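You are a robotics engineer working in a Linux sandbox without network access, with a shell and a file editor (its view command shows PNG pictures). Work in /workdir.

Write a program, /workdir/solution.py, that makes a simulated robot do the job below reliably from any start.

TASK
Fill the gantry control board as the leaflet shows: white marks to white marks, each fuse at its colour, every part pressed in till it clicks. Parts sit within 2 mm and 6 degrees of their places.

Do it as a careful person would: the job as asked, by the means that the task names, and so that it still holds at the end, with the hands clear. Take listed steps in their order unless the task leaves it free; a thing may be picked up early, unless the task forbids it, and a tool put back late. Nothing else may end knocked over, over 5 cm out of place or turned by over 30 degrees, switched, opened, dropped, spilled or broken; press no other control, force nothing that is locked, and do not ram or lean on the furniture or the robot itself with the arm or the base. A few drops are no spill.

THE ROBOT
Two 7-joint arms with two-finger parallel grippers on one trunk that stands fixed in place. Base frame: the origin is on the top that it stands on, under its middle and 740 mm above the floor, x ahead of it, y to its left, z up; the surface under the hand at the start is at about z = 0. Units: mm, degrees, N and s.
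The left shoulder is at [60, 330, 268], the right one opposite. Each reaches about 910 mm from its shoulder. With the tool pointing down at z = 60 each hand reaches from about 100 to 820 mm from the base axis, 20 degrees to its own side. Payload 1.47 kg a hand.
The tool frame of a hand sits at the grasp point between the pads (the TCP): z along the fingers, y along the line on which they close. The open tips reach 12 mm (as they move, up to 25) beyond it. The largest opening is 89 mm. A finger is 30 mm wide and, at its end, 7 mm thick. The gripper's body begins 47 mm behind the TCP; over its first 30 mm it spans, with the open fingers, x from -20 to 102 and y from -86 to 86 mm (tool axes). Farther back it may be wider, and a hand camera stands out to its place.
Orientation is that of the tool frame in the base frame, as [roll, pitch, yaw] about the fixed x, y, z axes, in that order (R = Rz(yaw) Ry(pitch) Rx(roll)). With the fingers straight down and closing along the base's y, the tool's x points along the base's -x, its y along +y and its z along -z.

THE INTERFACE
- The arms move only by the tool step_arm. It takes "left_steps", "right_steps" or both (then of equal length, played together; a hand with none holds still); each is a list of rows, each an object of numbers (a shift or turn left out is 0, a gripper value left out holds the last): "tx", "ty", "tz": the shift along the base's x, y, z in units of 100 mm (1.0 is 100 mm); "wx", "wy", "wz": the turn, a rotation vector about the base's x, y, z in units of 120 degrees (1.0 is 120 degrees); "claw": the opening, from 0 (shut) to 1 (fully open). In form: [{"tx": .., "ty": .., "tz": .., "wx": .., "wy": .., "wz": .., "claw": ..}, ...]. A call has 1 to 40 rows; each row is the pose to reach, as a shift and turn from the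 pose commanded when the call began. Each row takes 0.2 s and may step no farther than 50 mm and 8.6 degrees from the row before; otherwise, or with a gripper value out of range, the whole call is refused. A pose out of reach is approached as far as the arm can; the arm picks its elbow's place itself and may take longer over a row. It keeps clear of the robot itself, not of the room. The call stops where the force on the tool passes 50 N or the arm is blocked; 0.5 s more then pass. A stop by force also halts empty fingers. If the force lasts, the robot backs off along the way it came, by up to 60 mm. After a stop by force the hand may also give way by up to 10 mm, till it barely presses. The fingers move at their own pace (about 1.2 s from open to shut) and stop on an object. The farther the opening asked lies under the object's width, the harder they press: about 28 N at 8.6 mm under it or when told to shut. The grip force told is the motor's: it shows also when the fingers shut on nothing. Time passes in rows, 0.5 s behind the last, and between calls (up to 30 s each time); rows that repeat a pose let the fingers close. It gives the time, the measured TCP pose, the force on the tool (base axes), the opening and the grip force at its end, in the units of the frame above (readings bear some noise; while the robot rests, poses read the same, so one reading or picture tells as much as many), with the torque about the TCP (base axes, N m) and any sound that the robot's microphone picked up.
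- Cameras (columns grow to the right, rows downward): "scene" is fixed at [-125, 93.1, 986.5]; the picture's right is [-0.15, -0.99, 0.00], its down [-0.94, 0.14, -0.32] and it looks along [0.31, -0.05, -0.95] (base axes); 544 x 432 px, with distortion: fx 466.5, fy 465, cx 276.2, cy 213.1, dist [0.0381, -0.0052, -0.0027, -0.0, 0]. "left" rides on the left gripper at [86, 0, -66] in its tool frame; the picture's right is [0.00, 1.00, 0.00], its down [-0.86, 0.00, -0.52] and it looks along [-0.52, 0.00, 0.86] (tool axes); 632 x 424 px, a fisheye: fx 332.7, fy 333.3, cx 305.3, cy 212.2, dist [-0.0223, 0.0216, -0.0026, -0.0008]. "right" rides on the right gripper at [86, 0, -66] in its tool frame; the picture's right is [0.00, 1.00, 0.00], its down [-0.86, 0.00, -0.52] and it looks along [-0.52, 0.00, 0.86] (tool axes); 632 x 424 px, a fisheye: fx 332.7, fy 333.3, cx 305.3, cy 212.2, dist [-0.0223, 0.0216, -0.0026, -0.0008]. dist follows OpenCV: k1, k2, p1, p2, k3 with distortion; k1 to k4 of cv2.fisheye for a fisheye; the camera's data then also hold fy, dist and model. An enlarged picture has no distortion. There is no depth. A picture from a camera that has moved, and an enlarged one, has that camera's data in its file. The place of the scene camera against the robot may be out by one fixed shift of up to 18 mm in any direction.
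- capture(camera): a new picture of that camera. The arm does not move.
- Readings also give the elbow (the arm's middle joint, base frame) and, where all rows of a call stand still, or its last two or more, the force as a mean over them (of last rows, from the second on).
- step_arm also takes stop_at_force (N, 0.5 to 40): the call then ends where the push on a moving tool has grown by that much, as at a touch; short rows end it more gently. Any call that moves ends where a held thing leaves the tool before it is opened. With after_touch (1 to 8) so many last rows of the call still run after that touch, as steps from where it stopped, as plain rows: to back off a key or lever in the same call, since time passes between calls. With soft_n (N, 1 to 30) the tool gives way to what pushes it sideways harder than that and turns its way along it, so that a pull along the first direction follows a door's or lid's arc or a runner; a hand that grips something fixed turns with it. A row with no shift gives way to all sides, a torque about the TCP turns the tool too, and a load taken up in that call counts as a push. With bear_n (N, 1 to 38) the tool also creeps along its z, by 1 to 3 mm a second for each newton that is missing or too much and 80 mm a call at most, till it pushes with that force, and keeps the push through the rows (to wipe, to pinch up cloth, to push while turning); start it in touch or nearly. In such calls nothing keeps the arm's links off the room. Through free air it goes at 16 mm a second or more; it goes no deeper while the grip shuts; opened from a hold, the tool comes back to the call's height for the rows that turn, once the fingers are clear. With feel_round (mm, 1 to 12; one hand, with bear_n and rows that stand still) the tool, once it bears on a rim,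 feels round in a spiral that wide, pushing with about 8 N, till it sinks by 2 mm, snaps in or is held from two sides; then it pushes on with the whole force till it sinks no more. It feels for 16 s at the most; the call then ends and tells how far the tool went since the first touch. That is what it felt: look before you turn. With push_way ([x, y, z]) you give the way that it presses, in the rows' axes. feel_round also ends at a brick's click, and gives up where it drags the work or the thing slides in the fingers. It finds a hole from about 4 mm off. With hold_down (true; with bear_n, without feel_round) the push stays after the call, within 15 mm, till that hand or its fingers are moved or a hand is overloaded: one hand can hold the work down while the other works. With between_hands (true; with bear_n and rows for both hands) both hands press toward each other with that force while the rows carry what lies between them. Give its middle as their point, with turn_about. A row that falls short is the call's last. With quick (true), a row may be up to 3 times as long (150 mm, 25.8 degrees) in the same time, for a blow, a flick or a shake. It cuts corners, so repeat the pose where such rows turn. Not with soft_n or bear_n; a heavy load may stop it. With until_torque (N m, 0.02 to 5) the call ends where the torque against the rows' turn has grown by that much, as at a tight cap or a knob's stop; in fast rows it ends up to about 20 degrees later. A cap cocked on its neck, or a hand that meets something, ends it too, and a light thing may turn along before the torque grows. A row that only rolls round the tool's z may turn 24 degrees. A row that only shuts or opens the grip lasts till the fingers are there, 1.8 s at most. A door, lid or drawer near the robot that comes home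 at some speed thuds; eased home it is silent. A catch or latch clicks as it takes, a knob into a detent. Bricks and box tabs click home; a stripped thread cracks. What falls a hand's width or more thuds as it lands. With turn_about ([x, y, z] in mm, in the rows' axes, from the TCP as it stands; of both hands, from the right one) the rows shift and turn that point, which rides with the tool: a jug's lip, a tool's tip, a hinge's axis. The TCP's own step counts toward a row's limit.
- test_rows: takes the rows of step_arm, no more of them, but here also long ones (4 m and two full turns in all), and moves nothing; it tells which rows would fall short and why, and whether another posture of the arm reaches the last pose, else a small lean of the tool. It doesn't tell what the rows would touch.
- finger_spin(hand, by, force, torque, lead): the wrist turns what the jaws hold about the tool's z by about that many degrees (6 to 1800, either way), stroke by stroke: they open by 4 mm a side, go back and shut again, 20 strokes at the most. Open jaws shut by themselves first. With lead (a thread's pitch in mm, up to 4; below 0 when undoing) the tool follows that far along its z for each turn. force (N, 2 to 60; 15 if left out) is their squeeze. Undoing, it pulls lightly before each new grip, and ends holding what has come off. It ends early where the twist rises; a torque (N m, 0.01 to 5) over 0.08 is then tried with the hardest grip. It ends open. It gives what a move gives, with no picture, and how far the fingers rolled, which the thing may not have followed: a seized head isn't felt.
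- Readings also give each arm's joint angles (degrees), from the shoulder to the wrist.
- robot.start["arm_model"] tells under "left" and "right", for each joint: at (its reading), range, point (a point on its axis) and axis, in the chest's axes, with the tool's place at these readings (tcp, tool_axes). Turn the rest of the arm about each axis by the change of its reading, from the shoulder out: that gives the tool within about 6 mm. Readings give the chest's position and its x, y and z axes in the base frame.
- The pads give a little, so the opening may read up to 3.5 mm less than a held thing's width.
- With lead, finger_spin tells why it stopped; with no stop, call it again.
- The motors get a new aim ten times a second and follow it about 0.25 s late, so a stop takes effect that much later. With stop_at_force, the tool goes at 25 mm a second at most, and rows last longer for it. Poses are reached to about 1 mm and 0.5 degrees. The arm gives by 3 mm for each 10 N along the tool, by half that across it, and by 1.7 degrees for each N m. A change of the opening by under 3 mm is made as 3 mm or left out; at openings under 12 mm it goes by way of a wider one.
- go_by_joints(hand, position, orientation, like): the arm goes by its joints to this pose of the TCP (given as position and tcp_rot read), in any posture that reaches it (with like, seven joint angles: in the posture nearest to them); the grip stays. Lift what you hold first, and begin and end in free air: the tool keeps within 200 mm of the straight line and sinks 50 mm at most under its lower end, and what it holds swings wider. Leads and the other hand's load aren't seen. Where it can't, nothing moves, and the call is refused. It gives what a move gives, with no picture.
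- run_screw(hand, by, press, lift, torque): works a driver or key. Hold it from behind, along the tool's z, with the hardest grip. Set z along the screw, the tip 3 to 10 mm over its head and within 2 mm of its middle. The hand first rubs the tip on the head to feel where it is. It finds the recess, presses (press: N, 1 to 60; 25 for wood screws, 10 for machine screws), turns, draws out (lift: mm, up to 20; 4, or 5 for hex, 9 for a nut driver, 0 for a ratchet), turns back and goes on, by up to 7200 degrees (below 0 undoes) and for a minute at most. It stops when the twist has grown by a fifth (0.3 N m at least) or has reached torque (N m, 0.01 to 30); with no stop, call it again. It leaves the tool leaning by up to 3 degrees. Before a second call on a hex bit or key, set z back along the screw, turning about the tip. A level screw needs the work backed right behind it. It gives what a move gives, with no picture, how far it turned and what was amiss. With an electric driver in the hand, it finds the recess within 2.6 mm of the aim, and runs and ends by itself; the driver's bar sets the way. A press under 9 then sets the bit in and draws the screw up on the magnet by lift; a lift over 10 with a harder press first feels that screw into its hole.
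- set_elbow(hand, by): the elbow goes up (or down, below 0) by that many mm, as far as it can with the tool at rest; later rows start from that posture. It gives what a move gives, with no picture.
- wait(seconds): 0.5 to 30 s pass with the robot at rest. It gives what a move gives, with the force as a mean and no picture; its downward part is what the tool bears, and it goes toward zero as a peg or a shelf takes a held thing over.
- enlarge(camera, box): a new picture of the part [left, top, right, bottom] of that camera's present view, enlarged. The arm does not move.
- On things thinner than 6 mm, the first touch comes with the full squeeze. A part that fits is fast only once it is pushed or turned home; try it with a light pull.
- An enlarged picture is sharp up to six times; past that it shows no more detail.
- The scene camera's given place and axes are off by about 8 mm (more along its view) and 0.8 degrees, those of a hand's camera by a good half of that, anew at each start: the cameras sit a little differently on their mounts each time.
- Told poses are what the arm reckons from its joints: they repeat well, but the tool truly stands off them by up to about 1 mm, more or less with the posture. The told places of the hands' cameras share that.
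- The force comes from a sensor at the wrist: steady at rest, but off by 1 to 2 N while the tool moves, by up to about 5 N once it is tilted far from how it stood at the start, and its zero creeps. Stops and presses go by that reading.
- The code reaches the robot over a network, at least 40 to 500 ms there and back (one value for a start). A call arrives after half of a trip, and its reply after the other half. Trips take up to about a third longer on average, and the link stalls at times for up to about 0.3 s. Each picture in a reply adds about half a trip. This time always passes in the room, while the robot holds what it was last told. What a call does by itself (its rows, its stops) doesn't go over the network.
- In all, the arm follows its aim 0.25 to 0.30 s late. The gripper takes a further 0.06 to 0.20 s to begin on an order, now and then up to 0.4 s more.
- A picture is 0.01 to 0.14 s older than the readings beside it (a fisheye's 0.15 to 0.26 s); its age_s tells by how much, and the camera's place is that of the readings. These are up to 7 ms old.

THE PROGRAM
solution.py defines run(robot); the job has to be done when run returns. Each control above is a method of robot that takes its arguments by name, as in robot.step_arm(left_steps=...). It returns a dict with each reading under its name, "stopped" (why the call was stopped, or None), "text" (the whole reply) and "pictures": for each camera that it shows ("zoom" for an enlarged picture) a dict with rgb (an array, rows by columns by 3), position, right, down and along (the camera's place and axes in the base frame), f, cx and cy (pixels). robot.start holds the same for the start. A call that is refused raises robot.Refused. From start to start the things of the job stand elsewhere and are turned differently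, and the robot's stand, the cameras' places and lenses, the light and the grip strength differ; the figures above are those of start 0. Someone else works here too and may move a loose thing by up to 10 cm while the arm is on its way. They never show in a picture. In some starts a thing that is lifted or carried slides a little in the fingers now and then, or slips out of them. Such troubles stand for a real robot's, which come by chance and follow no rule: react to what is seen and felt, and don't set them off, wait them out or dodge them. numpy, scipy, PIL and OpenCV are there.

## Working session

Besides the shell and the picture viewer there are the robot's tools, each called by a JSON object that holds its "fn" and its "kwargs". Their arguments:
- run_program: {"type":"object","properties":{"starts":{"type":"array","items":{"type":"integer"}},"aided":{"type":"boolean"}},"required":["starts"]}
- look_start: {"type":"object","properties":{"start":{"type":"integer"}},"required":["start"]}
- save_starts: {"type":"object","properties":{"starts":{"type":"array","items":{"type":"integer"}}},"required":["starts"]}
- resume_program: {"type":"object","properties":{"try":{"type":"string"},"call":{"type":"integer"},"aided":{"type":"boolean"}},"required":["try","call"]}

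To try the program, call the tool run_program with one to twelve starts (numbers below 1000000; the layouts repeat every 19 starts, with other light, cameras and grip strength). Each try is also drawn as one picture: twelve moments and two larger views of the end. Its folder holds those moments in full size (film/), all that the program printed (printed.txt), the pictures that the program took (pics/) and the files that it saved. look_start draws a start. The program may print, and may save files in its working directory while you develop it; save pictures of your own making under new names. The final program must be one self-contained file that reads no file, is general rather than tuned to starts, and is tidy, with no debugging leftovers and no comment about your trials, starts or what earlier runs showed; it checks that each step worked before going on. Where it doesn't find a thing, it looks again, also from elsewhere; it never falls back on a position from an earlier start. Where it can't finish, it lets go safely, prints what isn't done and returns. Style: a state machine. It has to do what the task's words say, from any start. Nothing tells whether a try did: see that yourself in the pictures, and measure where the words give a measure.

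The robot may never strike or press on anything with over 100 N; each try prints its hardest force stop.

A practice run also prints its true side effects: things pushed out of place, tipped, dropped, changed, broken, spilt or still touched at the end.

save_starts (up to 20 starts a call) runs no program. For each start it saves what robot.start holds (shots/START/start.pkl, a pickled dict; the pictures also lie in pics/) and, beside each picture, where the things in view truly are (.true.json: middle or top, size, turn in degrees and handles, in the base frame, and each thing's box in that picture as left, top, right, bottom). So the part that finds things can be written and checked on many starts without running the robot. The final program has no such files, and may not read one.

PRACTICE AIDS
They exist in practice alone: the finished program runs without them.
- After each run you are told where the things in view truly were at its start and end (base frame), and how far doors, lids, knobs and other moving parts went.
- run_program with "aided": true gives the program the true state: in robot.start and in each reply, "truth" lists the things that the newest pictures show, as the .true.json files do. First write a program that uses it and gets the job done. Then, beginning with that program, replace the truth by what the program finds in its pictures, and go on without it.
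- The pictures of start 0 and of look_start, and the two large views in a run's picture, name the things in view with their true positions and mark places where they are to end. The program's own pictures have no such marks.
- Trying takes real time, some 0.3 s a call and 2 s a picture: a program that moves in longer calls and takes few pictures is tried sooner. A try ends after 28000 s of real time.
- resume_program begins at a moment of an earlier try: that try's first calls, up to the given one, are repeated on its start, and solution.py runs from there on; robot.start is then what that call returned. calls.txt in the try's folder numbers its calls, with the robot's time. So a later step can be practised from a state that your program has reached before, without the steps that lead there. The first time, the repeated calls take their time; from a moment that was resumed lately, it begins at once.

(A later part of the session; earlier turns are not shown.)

{"fn": "run_program", "kwargs": {"starts": [1]}}

```text
start 1: the program ran to its end; ended at 1137 s after 773 calls; force stops 0; side effects: none; picture: runs/027_start1/film.png
truly, at the start (base frame, mm): purple stepper driver middle [491.0, 310.0, 12.0], turned -59.0 degrees; green terminal block middle [263.0, 43.0, 7.0], turned -7.0 degrees; purple stepper driver middle [179.0, 215.0, 12.0], turned 16.0 degrees; green terminal block middle [505.0, 262.0, 12.0], turned 79.0 degrees; purple stepper driver middle [144.0, 394.0, 12.0], turned 19.0 degrees; green terminal block middle [273.0, -142.0, 12.0], turned 102.0 degrees; red fuse middle [219.0, 42.0, 3.0], turned 139.0 degrees; blue fuse middle [294.0, -18.0, 3.0], turned 7.0 degrees; yellow fuse middle [201.0, -121.0, 3.0], turned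 -80.0 degrees; black relay middle [327.0, 357.0, 18.0], turned 24.0 degrees; black relay middle [325.0, 470.0, 18.0], turned 13.0 degrees; blue processor module middle [224.0, 374.0, 10.0], turned 157.0 degrees; brown capacitor middle [256.0, -31.0, 9.0], turned -1.0 degrees; dark output flange middle [352.0, 700.0, 26.0], turned -80.0 degrees; pink parts holder middle [385.0, -45.0, 8.0], turned -90.0 degrees; teal lobed disc middle [246.0, 646.0, 5.0], turned -58.0 degrees
truly, at the end (base frame, mm): purple stepper driver middle [351.0, 227.0, 26.0], turned -90.0 degrees; green terminal block middle [401.0, 179.0, 27.0], turned -90.0 degrees; purple stepper driver middle [351.0, 275.0, 26.0], turned -90.0 degrees; green terminal block middle [401.0, 227.0, 27.0], turned -90.0 degrees; purple stepper driver middle [351.0, 179.0, 26.0], turned -90.0 degrees; green terminal block middle [401.0, 275.0, 26.0], turned -90.0 degrees; red fuse middle [295.0, 176.0, 24.0], turned 90.0 degrees; blue fuse middle [295.0, 146.0, 24.0], turned 90.0 degrees; yellow fuse middle [295.0, 116.0, 24.0], turned -90.0 degrees; black relay middle [297.0, 226.0, 32.0], turned -90.0 degrees; black relay middle [297.0, 278.0, 32.0], turned -90.0 degrees; blue processor module middle [367.0, 92.0, 24.0], turned -90.0 degrees; brown capacitor middle [377.0, 135.0, 34.0], turned -90.0 degrees; wooden puzzle frame middle [365.0, -490.0, 9.0], turned -90.0 degrees; pink puzzle piece middle [390.0, -325.0, 16.0], turned 176.0 degrees; red puzzle piece middle [280.0, -330.0, 16.0], turned 10.0 degrees
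DRIVER Z: the left hand ends 4 mm from its aim.
DRIVER Z: the driver has shifted in the left hand.
DRIVER Z: the driver has shifted in the left hand.
MOTOR Z: the terminal block has slipped in the left hand.
All parts are seated.
time 1137.3 real 1330 seated 13
```

View /workdir/runs/027_start1/film.png

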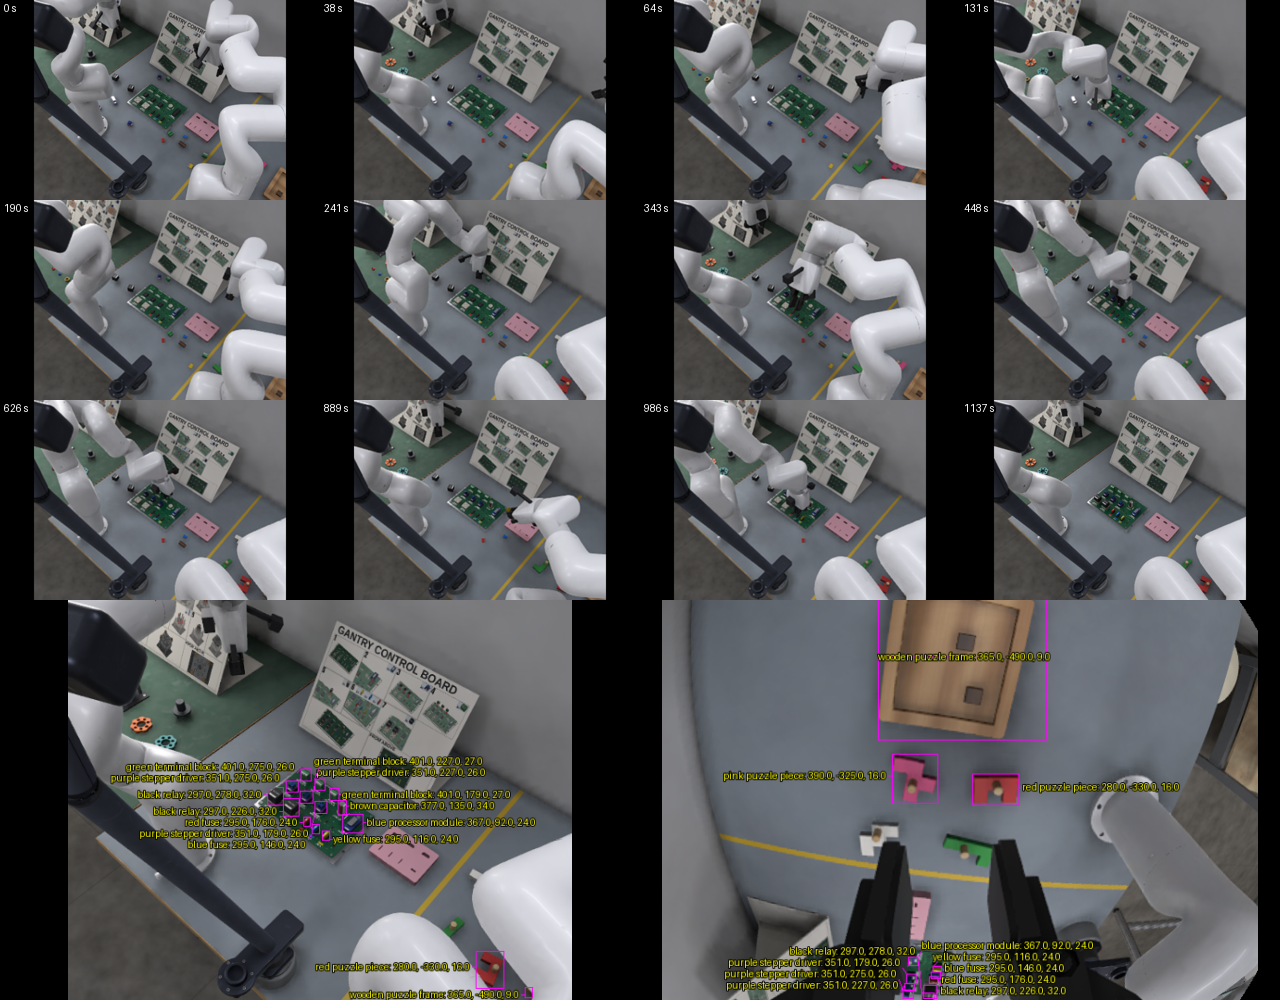

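```bash
cd /workdir; cat dev/tr.sh; grep -v "^      #.*{} pos" runs/027_start1/trace.txt | cut -c1-190 | head -230
```

```text
#!/bin/sh
# tr.sh run: the trace, shortened
sed -e 's/stopped in row [0-9]* ([a-z]* hand): the force on the tool changed by as much as was asked; the commanded pose now lies on the row.s line, as far along as the tool got/TOUCH/; s/ | None | \[\]//; s/ | \[\]//; s/step_arm //; s/np.float64//g; s/array//g; s/stop_at_force/saf/; s/  */ /g; s/\[ /[/g; s/ \]/]/g' /workdir/runs/$1*/trace.txt
[S0 c0 t=0 real=0] begin None
[S1 c2 t=2 real=1] survey None
[S2 c76 t=99 real=118] choose None
[S3 c76 t=99 real=118] locate PROCESSOR
[S4 c76 t=99 real=118] approach PROCESSOR
    plan [225.47 372.45   9.63] ('left', 4.8, 'hold1 w12 +13 z[ 0.4   0.   -0.92] x[-0.92  0.   -0.4 ] tip[-2.5   0.   11.95] A40')
    followed#20 processor worth 0.63 sup 0.77 moved [-1.47  0.25  0.11] turned [0.21 0.14 0.26]
[S5 c81 t=137 real=143] pick PROCESSOR
      #84 step_arm left {'stop_at_force': 4.0} pos [229.1, 384.4, 41.2] F [0.0, -0.4, 0.6] w 24.3 g 0.1 | None | []
[S6 c87 t=144 real=149] route PROCESSOR
    followed#21 processor worth 0.61 sup 0.78 moved [0.24 0.11 0.39] turned [-0.05 -0.11 -0.06]
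[S7 c89 t=145 real=152] insert PROCESSOR
    followed#22 processor worth 0.53 sup 0.75 moved [-0.04  0.1   0.21] turned [-0.03 -0.09 -0.05]
    goal [354.34  92.61  54.73] from here [ -5.99  -0.44 -14.7    0.01  -0.34   0.06] hold1 w12 +13 z[ 0.4   0.   -0.92] x[-0.92 -0.   -0.4 ] tip[-2.57 -0.11 11.77] A43
    followed#23 processor worth 0.51 sup 0.76 moved [-0.17  0.09  0.08] turned [-0.06  0.   -0.07]
    goal [354.44  92.6   54.9 ] from here [-3.49 -0.32 -9.06 -0.   -0.32  0.06] hold1 w12 +13 z[ 0.4   0.   -0.92] x[-0.92 -0.   -0.4 ] tip[-2.54 -0.11 11.76] A43
      #98 step_arm left {'bear_n': 28, 'push_way': [-0.0, -0.0, -1.0], 'feel_round': 3} pos [355.2, 92.3, 52.8] F [0.6, 0.2, 0.8] w 12.5 g 27.7 | stopped in row 3 (left hand): it sank and be
[S8 c101 t=163 real=174] verify PROCESSOR
    height#24 0.5101551331075518
[S9 c103 t=164 real=177] choose PROCESSOR
[S10 c103 t=164 real=177] locate DRIVER X
[S11 c103 t=164 real=177] approach DRIVER X
    plan [177.03 213.16  11.43] ('right', 2.1, 'hold1 w12.25 +13 z[ 0.21  0.   -0.98] x[-0.98  0.   -0.21] tip[1.93 0.   8.38] A118')
    followed#25 driver worth 0.67 sup 0.88 moved [0.8  2.33 0.23] turned [ 0.24  0.11 -0.16]
[S12 c111 t=179 real=190] pick DRIVER X
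      #114 step_arm right {'stop_at_force': 4.0} pos [178.8, 212.3, 39.3] F [0.2, 0.1, 0.2] w 25.0 g 0.0 | None | []
[S13 c117 t=186 real=197] route DRIVER X
    followed#26 driver worth 0.54 sup 0.84 moved [-0.02 -0.8   0.23] turned [ 0.39 -1.05  0.1 ]
[S14 c119 t=188 real=199] insert DRIVER X
    followed#27 driver worth 0.55 sup 0.82 moved [-0.39  0.05  0.73] turned [0.31 0.33 0.15]
    goal [347.49 275.37  53.18] from here [ -2.12  -1.06 -16.42  -0.     0.47  -0.18] hold1 w12.25 +13 z[ 0.19 -0.01 -0.98] x[-0.98  0.   -0.19] tip[ 2.03 -0.04  8.66] A114
    followed#28 driver worth 0.45 sup 0.75 moved [-0.48  0.01  0.37] turned [ 0.16 -0.35  0.09]
    goal [347.63 275.41  53.24] from here [-1.38 -1.14 -9.98  0.16 -0.5  -0.19] hold1 w12.25 +13 z[ 0.19 -0.   -0.98] x[-0.98  0.   -0.19] tip[ 2.12 -0.01  8.58] A117
      #132 step_arm right {'bear_n': 28, 'push_way': [-0.0, -0.0, -1.0], 'feel_round': 3} pos [347.2, 275.5, 53.6] F [0.2, -0.3, 0.6] w 12.5 g 28.1 | stopped in row 3 (right hand): it sank a
[S15 c135 t=219 real=242] verify DRIVER X
    height#29 0.4623555952579661
[S16 c137 t=220 real=244] choose DRIVER X
[S17 c137 t=220 real=244] locate DRIVER Y
[S18 c137 t=220 real=244] approach DRIVER Y
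    plan [487.58 309.59  11.55] ('left', 0.3, 'hold0 w13.8 +13 z[ 0.    0.01 -1.  ] x[0.   1.   0.01] tip[1.5  0.04 6.87] A117')
    followed#30 driver worth 0.75 sup 0.82 moved [2.54 0.6  0.1 ] turned [ 0.21 -0.06  0.22]
[S19 c144 t=234 real=255] approach DRIVER Y
    plan [490.13 310.19  11.65] ('left', 0.3, 'hold0 w13.8 +13 z[ 0.    0.01 -1.  ] x[0.   1.   0.01] tip[1.5  0.03 6.85] A117')
    followed#31 driver worth 0.75 sup 0.82 moved [ 0.15 -0.03  0.08] turned [0.08 0.02 0.05]
[S20 c148 t=237 real=258] pick DRIVER Y
      #151 step_arm left {'stop_at_force': 4.0} pos [491.8, 311.4, 38.0] F [0.6, -0.4, 0.2] w 26.2 g 0.1 | None | []
[S21 c154 t=244 real=265] route DRIVER Y
    followed#32 driver worth 0.62 sup 0.86 moved [-0.08  0.59  0.2 ] turned [ 0.7  -0.01 -0.  ]
[S22 c156 t=245 real=267] insert DRIVER Y
    followed#33 driver worth 0.62 sup 0.84 moved [0.14 0.28 0.5 ] turned [ 0.29 -0.03 -0.03]
    goal [351.94 227.33  52.23] from here [  0.42  -1.3  -15.47  -0.25   0.48   0.08] hold0 w13.8 +13 z[-0.   -0.01 -1.  ] x[-0.    1.   -0.01] tip[1.36 0.03 6.68] A121
    followed#34 driver worth 0.63 sup 0.87 moved [0.08 0.6  0.5 ] turned [ 0.54 -0.05 -0.05]
    goal [352.39 227.38  52.17] from here [  0.02  -0.04 -10.03   0.1    0.73   0.11] hold0 w13.8 +13 z[-0.   -0.02 -1.  ] x[-0.    1.   -0.02] tip[ 1.42 -0.13  6.63] A125
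      #165 step_arm left {'bear_n': 28, 'push_way': [-0.0, -0.0, -1.0], 'feel_round': 3} pos [352.6, 227.4, 52.3] F [-0.4, -0.4, 1.6] w 14.1 g 28.0 | stopped in row 3 (left hand): it sank an
[S23 c168 t=262 real=288] verify DRIVER Y
    height#35 0.4860704458802605
[S24 c170 t=263 real=290] choose DRIVER Y
[S25 c170 t=263 real=290] locate DRIVER Z
[S26 c170 t=263 real=290] approach DRIVER Z
    plan [145.2  391.67  11.46] ('left', 6.2, 'hold0 w13.8 +13 z[ 0.    0.4  -0.92] x[ 0.   -0.92 -0.4 ] tip[  1.5  -10.71   4.95] A63')
    followed#36 driver worth 0.52 sup 0.79 moved [-0.92  1.26  0.8 ] turned [-0.11 -0.03  0.09]
[S27 c175 t=274 real=302] pick DRIVER Z
      #178 step_arm left {'stop_at_force': 4.0} pos [163.2, 400.9, 34.7] F [0.2, -0.3, 0.3] w 26.9 g 0.0 | None | []
[S28 c181 t=281 real=310] route DRIVER Z
    followed#37 driver worth 0.29 sup 0.72 moved [-0.17 -0.06 -0.33] turned [-2.89  0.04 -0.02]
[S29 c183 t=282 real=312] insert DRIVER Z
    followed#38 driver worth 0.42 sup 0.65 moved [ 0.01 -0.31 -0.35] turned [-3.64  0.03 -0.01]
    goal [351.64 156.37  46.75] from here [ -9.74  -0.26 -13.38  -0.06   3.45  -0.05] hold0 w13.8 +13 z[ 0.    0.5  -0.86] x[ 0.   -0.86 -0.5 ] tip[  1.5  -10.25   4.75] A54
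    followed#39 driver worth 0.30 sup 0.62 moved [ 0.   -0.32  0.07] turned [-0.24 -0.   -0.  ]
    goal [351.66 156.14  46.59] from here [-5.46 -0.13 -8.99 -0.13  0.3  -0.06] hold0 w13.8 +13 z[-0.    0.51 -0.86] x[ 0.   -0.86 -0.51] tip[  1.51 -10.19   4.7 ] A54
      #192 step_arm left {'bear_n': 28, 'push_way': [-0.0, -0.0, -1.0], 'feel_round': 3} pos [352.2, 153.8, 46.2] F [-7.4, 1.3, 9.3] w 14.1 g 27.7 | None | []
    followed#40 driver worth 0.24 sup 0.52 moved [-0.    0.07 -0.07] turned [-6.76 -0.01  0.  ]
    goal [351.52 153.72  43.6 ] from here [-1.63 -0.69 -2.03 -0.51  3.4   1.64] hold0 w13.8 +13 z[-0.    0.61 -0.8 ] x[-0.   -0.8  -0.61] tip[  1.5  -10.05   3.56] A50
  TROUBLE the left hand ends 4 mm from its aim
[S30 c197 t=314 real=354] recover DRIVER Z
[S31 c197 t=314 real=354] locate DRIVER Z
[S32 c197 t=314 real=354] survey DRIVER Z
[S33 c234 t=358 real=423] locate DRIVER Z
    inspect [350.79 172.57  23.46] (array([349.64, 177.39,  29.84]), array([-0.03,  0.12,  0.99]), 0.57)
[S34 c241 t=389 real=448] approach DRIVER Z
    plan [349.64 177.39  29.84] ('left', 0.5, 'hold0 w13.8 +13 z[ 0.   -0.12 -0.99] x[ 0.    0.99 -0.12] tip[ 1.5  -0.35  7.52] A113')
    followed#55 driver worth 0.50 sup 0.65 moved [1.22 0.12 0.03] turned [0.21 0.09 0.13]
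[S35 c245 t=395 real=452] pick DRIVER Z
      #248 step_arm left {'stop_at_force': 4.0} pos [353.3, 176.7, 56.6] F [0.3, -0.7, 0.2] w 26.9 g 0.0 | None | []
[S36 c251 t=402 real=458] route DRIVER Z
    followed#56 driver worth 0.65 sup 0.88 moved [ 0.32  0.76 -0.52] turned [-0.16 -0.07 -0.06]
[S37 c253 t=404 real=461] insert DRIVER Z
    followed#57 driver worth 0.50 sup 0.84 moved [ 0.26 -0.14 -0.01] turned [ 0.3  -0.05 -0.04]
    goal [352.09 181.53  53.18] from here [ -2.3   -0.79 -14.95  -0.22   0.37   0.26] hold0 w13.8 +13 z[-0.   -0.12 -0.99] x[-0.    0.99 -0.12] tip[ 1.25 -1.08  7.93] A110
    followed#58 driver worth 0.51 sup 0.71 moved [-0.14  1.53 -0.09] turned [10.96 -0.01  0.  ]
  TROUBLE the driver has shifted in the left hand
[S38 c261 t=410 real=469] recover DRIVER Z
[S39 c262 t=411 real=470] route DRIVER Z
    followed#59 driver worth 0.50 sup 0.72 moved [-0.26  0.7  -0.24] turned [ 4.73 -0.08 -0.03]
[S40 c264 t=412 real=473] insert DRIVER Z
    followed#60 driver worth 0.58 sup 0.87 moved [ 0.1  -0.98  1.4 ] turned [-16.08  -0.15  -0.1 ]
  TROUBLE the driver has shifted in the left hand
[S41 c269 t=416 real=479] recover DRIVER Z
[S42 c270 t=417 real=480] lay_down DRIVER Z
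      #273 step_arm left {'stop_at_force': 4.0} pos [191.3, 117.0, 40.8] F [0.1, -0.6, 1.2] w 14.1 g 28.2 | stopped in row 10 (left hand): the force on the tool changed by as much as was ask
[S43 c276 t=427 real=491] locate DRIVER Z
[S44 c276 t=427 real=491] approach DRIVER Z
    plan [189.89 118.89  12.29] ('left', 0.3, 'hold1 w12.25 +13 z[-0.  0. -1.] x[ 1.  0. -0.] tip[1.49 0.   6.81] A132')
    followed#61 driver worth 0.36 sup 0.58 moved [-0.41  0.18 -0.1 ] turned [ 0.33  0.02 -0.11]
[S45 c281 t=433 real=496] pick DRIVER Z
      #284 step_arm left {'stop_at_force': 4.0} pos [191.0, 115.8, 37.9] F [0.6, -0.3, 0.5] w 24.0 g 0.0 | None | []
[S46 c287 t=440 real=502] route DRIVER Z
    followed#62 driver worth 0.44 sup 0.82 moved [-0.05 -0.01  0.18] turned [-0.17  1.32  0.03]
[S47 c289 t=441 real=505] insert DRIVER Z
    followed#63 driver worth 0.30 sup 0.81 moved [ 0.43 -0.09  0.45] turned [-0.19 -0.42 -0.06]
    goal [351.75 179.19  51.69] from here [ -0.77   0.02 -15.62  -0.02   0.65   0.26] hold1 w12.25 +13 z[ 0.01  0.   -1.  ] x[1.   0.   0.01] tip[1.52 0.1  6.39] A147
    followed#64 driver worth 0.22 sup 0.82 moved [ 0.5  -0.07  0.52] turned [-0.15  0.08 -0.05]
    goal [351.86 179.25  51.62] from here [-0.05  0.51 -9.78  0.07 -0.11  0.26] hold1 w12.25 +13 z[ 0.01  0.   -1.  ] x[1.   0.   0.01] tip[1.43 0.08 6.32] A147
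      #298 step_arm left {'bear_n': 28, 'push_way': [-0.0, -0.0, -1.0], 'feel_round': 3} pos [350.7, 179.5, 51.4] F [0.4, 0.0, 1.3] w 12.5 g 28.2 | stopped in row 3 (left hand): it sank and 
[S48 c301 t=460 real=527] verify DRIVER Z
    height#65 0.588031103427495
[S49 c303 t=461 real=529] choose DRIVER Z
[S50 c303 t=461 real=529] locate MOTOR X
[S51 c303 t=461 real=529] approach MOTOR X
    plan [ 274.3  -142.69   11.98] ('left', 0.5, 'hold1 w22 +13 z[-0.01  0.   -1.  ] x[ 1.    0.   -0.01] tip[-0.02  0.    5.04] A139')
    followed#66 terminal block worth 0.64 sup 0.84 moved [-0.48  1.29  0.02] turned [0.07 0.29 0.14]
[S52 c308 t=469 real=536] pick MOTOR X
      #311 step_arm left {'stop_at_force': 4.0} pos [273.6, -142.1, 38.2] F [0.5, -0.4, 0.5] w 35.2 g 0.1 | None | []
[S53 c314 t=476 real=542] route MOTOR X
    followed#67 terminal block worth 0.59 sup 0.79 moved [-0.36  0.4  -0.13] turned [-0.08  0.65  0.01]
[S54 c316 t=477 real=545] insert MOTOR X
    followed#68 terminal block worth 0.63 sup 0.80 moved [-0.29 -0.1   0.57] turned [-0.06  0.13  0.01]
    goal [400.14 274.81  52.27] from here [ -0.97  -1.03 -18.33  -0.09  -0.3    0.  ] hold1 w22 +13 z[ 0.01  0.   -1.  ] x[ 1.   -0.    0.01] tip[0.39 0.1  4.75] A139
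    followed#69 terminal block worth 0.54 sup 0.81 moved [ 0.25 -0.1   0.26] turned [-0.08 -0.03 -0.01]
    goal [399.85 275.12  52.14] from here [  0.25   0.38 -11.86  -0.06  -0.22   0.09] hold1 w22 +13 z[ 0.01  0.   -1.  ] x[1.   0.   0.01] tip[0.35 0.1  4.71] A139
      #325 step_arm left {'bear_n': 28, 'push_way': [-0.0, -0.0, -1.0], 'feel_round': 3} pos [400.8, 275.0, 52.8] F [-0.2, -0.4, 1.6] w 22.1 g 28.8 | stopped in row 3 (left hand): it sank an
[S55 c328 t=495 real=568] verify MOTOR X
    height#70 -0.4108776519500603
[S56 c330 t=496 real=569] choose MOTOR X
[S57 c330 t=496 real=569] locate MOTOR Y
    inspect [503.53 260.04  11.93] (array([502.86, 261.81,  12.22]), array([0.01, 0.  , 1.  ]), 0.67)
[S58 c336 t=504 real=578] approach MOTOR Y
    plan [502.86 261.81  12.  ] ('left', 1.2, 'hold0 w13 +13 z[ 0.   -0.21 -0.98] x[ 0.    0.98 -0.21] tip[ 0.   -0.12  7.44] A188')
    followed#73 terminal block worth 0.69 sup 0.84 moved [1.1  0.75 0.05] turned [ 0.05  0.09 -0.11]
[S59 c341 t=513 real=585] pick MOTOR Y
      #344 step_arm left {'stop_at_force': 4.0} pos [503.3, 257.6, 39.9] F [0.4, -0.4, 0.3] w 25.9 g 0.0 | None | []
[S60 c347 t=520 real=592] route MOTOR Y
    followed#74 terminal block worth 0.63 sup 0.76 moved [-0.81  0.39  0.56] turned [0.66 0.24 0.03]
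[S61 c349 t=521 real=593] insert MOTOR Y
    followed#75 terminal block worth 0.41 sup 0.74 moved [ 0.04  0.35 -0.27] turned [-0.8   0.14  0.05]
    goal [398.59 232.82  53.5 ] from here [ -2.42  -0.03 -17.59  -0.01  -0.53   0.9 ] hold0 w13 +13 z[ 0.   -0.21 -0.98] x[ 0.    0.98 -0.21] tip[-0.05  0.63  7.34] A188
    followed#76 terminal block worth 0.38 sup 0.72 moved [ 0.04  0.25 -0.05] turned [0.94 0.11 0.02]
    goal [398.68 233.1   53.65] from here [ -3.11   0.02 -11.45   0.15   0.77   0.34] hold0 w13 +13 z[ 0.   -0.22 -0.97] x[ 0.    0.97 -0.22] tip[-0.05  0.55  7.46] A186
      #358 step_arm left {'bear_n': 28, 'push_way': [-0.0, -0.0, -1.0], 'feel_round': 3} pos [401.2, 234.1, 54.4] F [-0.3, -0.5, 2.1] w 12.8 g 27.5 | stopped in row 3 (left hand): it sank an
[S62 c361 t=538 real=616] verify MOTOR Y
    height#77 0.5345270760137053
[S63 c363 t=539 real=618] choose MOTOR Y
[S64 c363 t=539 real=618] locate MOTOR Z
    inspect [262.73  44.16   6.38] (array([261.68,  42.61,   6.93]), array([ 1.  , -0.  ,  0.01]), 0.65)
[S65 c371 t=550 real=631] approach MOTOR Z
    plan [261.68  42.61   6.55] ('right', 7.1, 'hold1 w22 +13 z[-1.    0.   -0.01] x[ 0.01  0.   -1.  ] tip[-1.52  0.   -4.01] A81')
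    followed#80 terminal block worth 0.71 sup 0.85 moved [ 0.79 -0.28 -0.04] turned [-0.19 -0.12 -0.04]
[S66 c378 t=571 real=654] pick MOTOR Z
      #381 step_arm right {'stop_at_force': 4.0} pos [264.1, 49.5, 30.4] F [0.1, -0.1, 0.5] w 35.2 g 0.2 | None | []
[S67 c384 t=578 real=661] route MOTOR Z
    followed#81 terminal block worth 0.57 sup 0.88 moved [ 0.26  0.09 -0.06] turned [ 0.13 -1.59 -0.05]
    meeting hold1 w22 +13 z[-1.   -0.    0.02] x[-0.02 -0.   -1.  ] tip[-1.48  0.23 -3.19] A90 -> hold1 w22 +11 z[ 0.21  0.   -0.98] x[0.98 0.   0.21] tip[-1.38  0.   14.47] A17 [('right', a
[S68 c386 t=579 real=665] pass_over MOTOR Z
    followed#82 terminal block worth 0.53 sup 0.86 moved [ 0.96  1.19 -0.16] turned [-0.09  0.5   0.73]
      #396 step_arm left {'stop_at_force': 4.0} pos [291.3, -0.6, 105.2] F [0.5, -0.2, 0.7] w 32.6 g 0.0 | None | []
[S69 c399 t=601 real=686] route MOTOR Z
    followed#83 terminal block worth 0.57 sup 0.81 moved [-0.11  0.65  0.22] turned [-0.02  1.02 -0.  ]
[S70 c401 t=602 real=688] insert MOTOR Z
    followed#84 terminal block worth 0.55 sup 0.80 moved [ 0.21 -0.07  0.13] turned [-0.01  0.06  0.02]
    goal [393.68 179.77  60.75] from here [  4.04  -0.73 -17.29   0.15   0.03  -0.08] hold1 w22 +11 z[ 0.23  0.   -0.97] x[ 0.97 -0.    0.23] tip[-0.88  0.07 14.01] A23
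    followed#85 terminal block worth 0.58 sup 0.81 moved [ 0.1  -0.07  0.16] turned [-0.03  0.03  0.02]
    goal [393.36 179.35  60.48] from here [  3.02  -0.24 -11.84   0.13  -0.05   0.09] hold1 w22 +11 z[ 0.23  0.   -0.97] x[ 0.97 -0.    0.23] tip[-0.91  0.06 13.99] A23
      #411 step_arm left {'bear_n': 28, 'push_way': [-0.0, -0.0, -1.0], 'feel_round': 3} pos [390.2, 182.1, 65.4] F [-2.3, 1.1, 5.8] w 0.0 g 21.9 | stopped in row 3 (left hand): it sank and 
  TROUBLE the terminal block has slipped in the left hand
[S71 c415 t=628 real=721] recover MOTOR Z
[S72 c419 t=633 real=724] search MOTOR Z
[S73 c422 t=636 real=728] locate MOTOR Z
[S74 c422 t=636 real=728] approach MOTOR Z
    plan [398.51 176.18  23.96] ('left', 0.2, 'hold1 w22 +13 z[-0.  0. -1.] x[ 1.  0. -0.] tip[-0.    0.    5.01] A139')
    followed#88 terminal block worth 0.32 sup 0.45 moved [-2.28  2.6  -0.06] turned [ 0.02 -0.04  1.5 ]
[S75 c426 t=642 real=734] approach MOTOR Z
    plan [396.23 178.78  23.9 ] ('left', 0.2, 'hold1 w22 +13 z[-0.  0. -1.] x[ 1.  0. -0.] tip[-0.01  0.    5.01] A139')
    followed#89 terminal block worth 0.33 sup 0.45 moved [ 0.05 -0.21 -0.06] turned [ 0.02 -0.09  0.05]
[S76 c430 t=645 real=737] pick MOTOR Z
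      #433 step_arm left {'stop_at_force': 4.0} pos [396.6, 178.0, 50.1] F [0.3, -0.6, 0.7] w 34.9 g 0.0 | None | []
[S77 c436 t=652 real=745] route MOTOR Z
    followed#90 terminal block worth 0.40 sup 0.51 moved [-1.49 -0.54 -0.24] turned [-0.01 -3.17 -0.01]
[S78 c438 t=653 real=747] insert MOTOR Z
    followed#91 terminal block worth 0.43 sup 0.51 moved [ 0.63 -0.31  0.87] turned [0.04 0.49 0.04]
    goal [403.16 179.75  52.38] from here [ -1.66  -0.23 -17.96   0.2   -0.44   0.23] hold1 w22 +13 z[-0.05 -0.   -1.  ] x[ 1.   -0.   -0.05] tip[1.28 0.32 4.86] A140
    followed#92 terminal block worth 0.44 sup 0.56 moved [-2.76 -0.52  0.57] turned [0.03 6.94 0.05]
    goal [402.76 179.9   52.39] from here [  1.42   0.72 -12.44  -0.2   -7.07   0.21] hold1 w22 +13 z[ 0.07 -0.   -1.  ] x[ 1.   -0.    0.07] tip[3.97 0.5  4.79] A150
      #446 step_arm left {'bear_n': 28, 'push_way': [-0.0, -0.0, -1.0], 'feel_round': 3} pos [406.4, 180.2, 47.2] F [0.4, -0.7, 0.4] w 22.1 g 28.4 | stopped in row 3 (left hand): it sank and
    followed#93 terminal block worth 0.37 sup 0.48 moved [ 0.15 -0.28  0.3 ] turned [ 0.03  0.77 -0.  ]
    goal [402.03 179.63  52.12] from here [ 4.03 -0.44  5.29 -0.53 -2.68  0.31] hold1 w22 +13 z[ 0.09 -0.   -1.  ] x[1.   0.   0.09] tip[3.98 0.29 4.74] A152
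[S79 c451 t=670 real=770] verify MOTOR Z
    height#94 None
    height#95 None
    height#96 None
[S80 c460 t=681 real=781] search MOTOR Z
[S81 c463 t=684 real=786] locate MOTOR Z
    inspect [460.02 179.03   6.47] (array([460.86, 179.39,   6.73]), array([ 1., -0., -0.]), 0.58)
[S82 c469 t=692 real=796] approach MOTOR Z
    plan [460.86 179.39   6.55] ('right', 5.3, 'hold1 w22 +13 z[-1.  0.  0.] x[0. 0. 1.] tip[-4.5  0.  -9.5] A56')
    followed#100 terminal block worth 0.76 sup 0.85 moved [0.95 0.88 0.02] turned [-0.19  0.52 -0.07]
[S83 c476 t=709 real=813] pick MOTOR Z
      #479 step_arm right {'stop_at_force': 4.0} pos [475.7, 179.8, 27.1] F [-0.1, -0.1, 0.2] w 34.9 g 0.1 | None | []
[S84 c482 t=717 real=820] route MOTOR Z
    followed#101 terminal block worth 0.63 sup 0.85 moved [ 0.1  -0.06 -0.03] turned [-0.09  0.47 -0.  ]
    meeting hold1 w22 +13 z[-1.   -0.   -0.01] x[-0.01 -0.    1.  ] tip[-4.26  0.08 -9.73] A56 -> hold0 w13 +11 z[ 0.  0. -1.] x[0. 1. 0.] tip[0.   0.   8.38] A176 [('right', array([290.08, 
[S85 c484 t=718 real=824] pass_over MOTOR Z
    followed#102 terminal block worth 0.45 sup 0.85 moved [ 0.44  0.84 -0.13] turned [-0.28 -1.63  0.44]
      #493 step_arm left {'stop_at_force': 4.0} pos [290.0, 1.5, 104.4] F [0.0, -0.3, 1.0] w 24.0 g 0.0 | None | []
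[S86 c496 t=737 real=845] route MOTOR Z
    followed#103 terminal block worth 0.36 sup 0.81 moved [0.19 0.3  0.26] turned [-0.03  0.15  0.09]
[S87 c498 t=738 real=847] insert MOTOR Z
    followed#104 terminal block worth 0.27 sup 0.76 moved [0.03 0.22 0.3 ] turned [0.23 0.08 0.07]
    goal [400.64 179.    55.16] from here [  0.2   -0.78 -17.84  -0.23   0.33   0.3 ] hold0 w13 +11 z[ 0. -0. -1.] x[ 0.  1. -0.] tip[-0.04 -0.27  8.12] A176
    followed#105 terminal block worth 0.32 sup 0.77 moved [0.01 0.05 0.15] turned [-0.23  0.11  0.07]
    goal [400.8  179.11  55.22] from here [ -0.43   0.18 -12.08   0.13  -0.22  -0.21] hold0 w13 +11 z[ 0.  0. -1.] x[0. 1. 0.] tip[-0.02 -0.26  8.06] A176
      #508 step_arm left {'bear_n': 28, 'push_way': [-0.0, -0.0, -1.0], 'feel_round': 3} pos [399.7, 180.5, 56.0] F [0.4, -1.0, 0.9] w 12.8 g 28.0 | stopped in row 3 (left hand): it sank and
[S88 c511 t=762 real=876] verify MOTOR Z
    height#106 0.5367997320008042
[S89 c513 t=763 real=877] choose MOTOR Z
[S90 c513 t=763 real=877] locate 2200 uF
    inspect [254.35 -36.8    8.99] (array([256.17, -30.76,   8.57]), array([ 1., -0., -0.]), 0.66)
[S91 c520 t=772 real=889] approach 2200 uF
    plan [256.17 -30.76   9.02] ('right', 4.4, 'hold1 w18 +13 z[-1.  0.  0.] x[-0.  0. -1.] tip[-5.03  0.02 -2.  ] A78')
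    followed#109 capacitor worth 0.73 sup 0.88 moved [-0.34 -0.64  0.16] turned [0.3  0.01 0.35]
[S92 c524 t=801 real=927] pick 2200 uF
```

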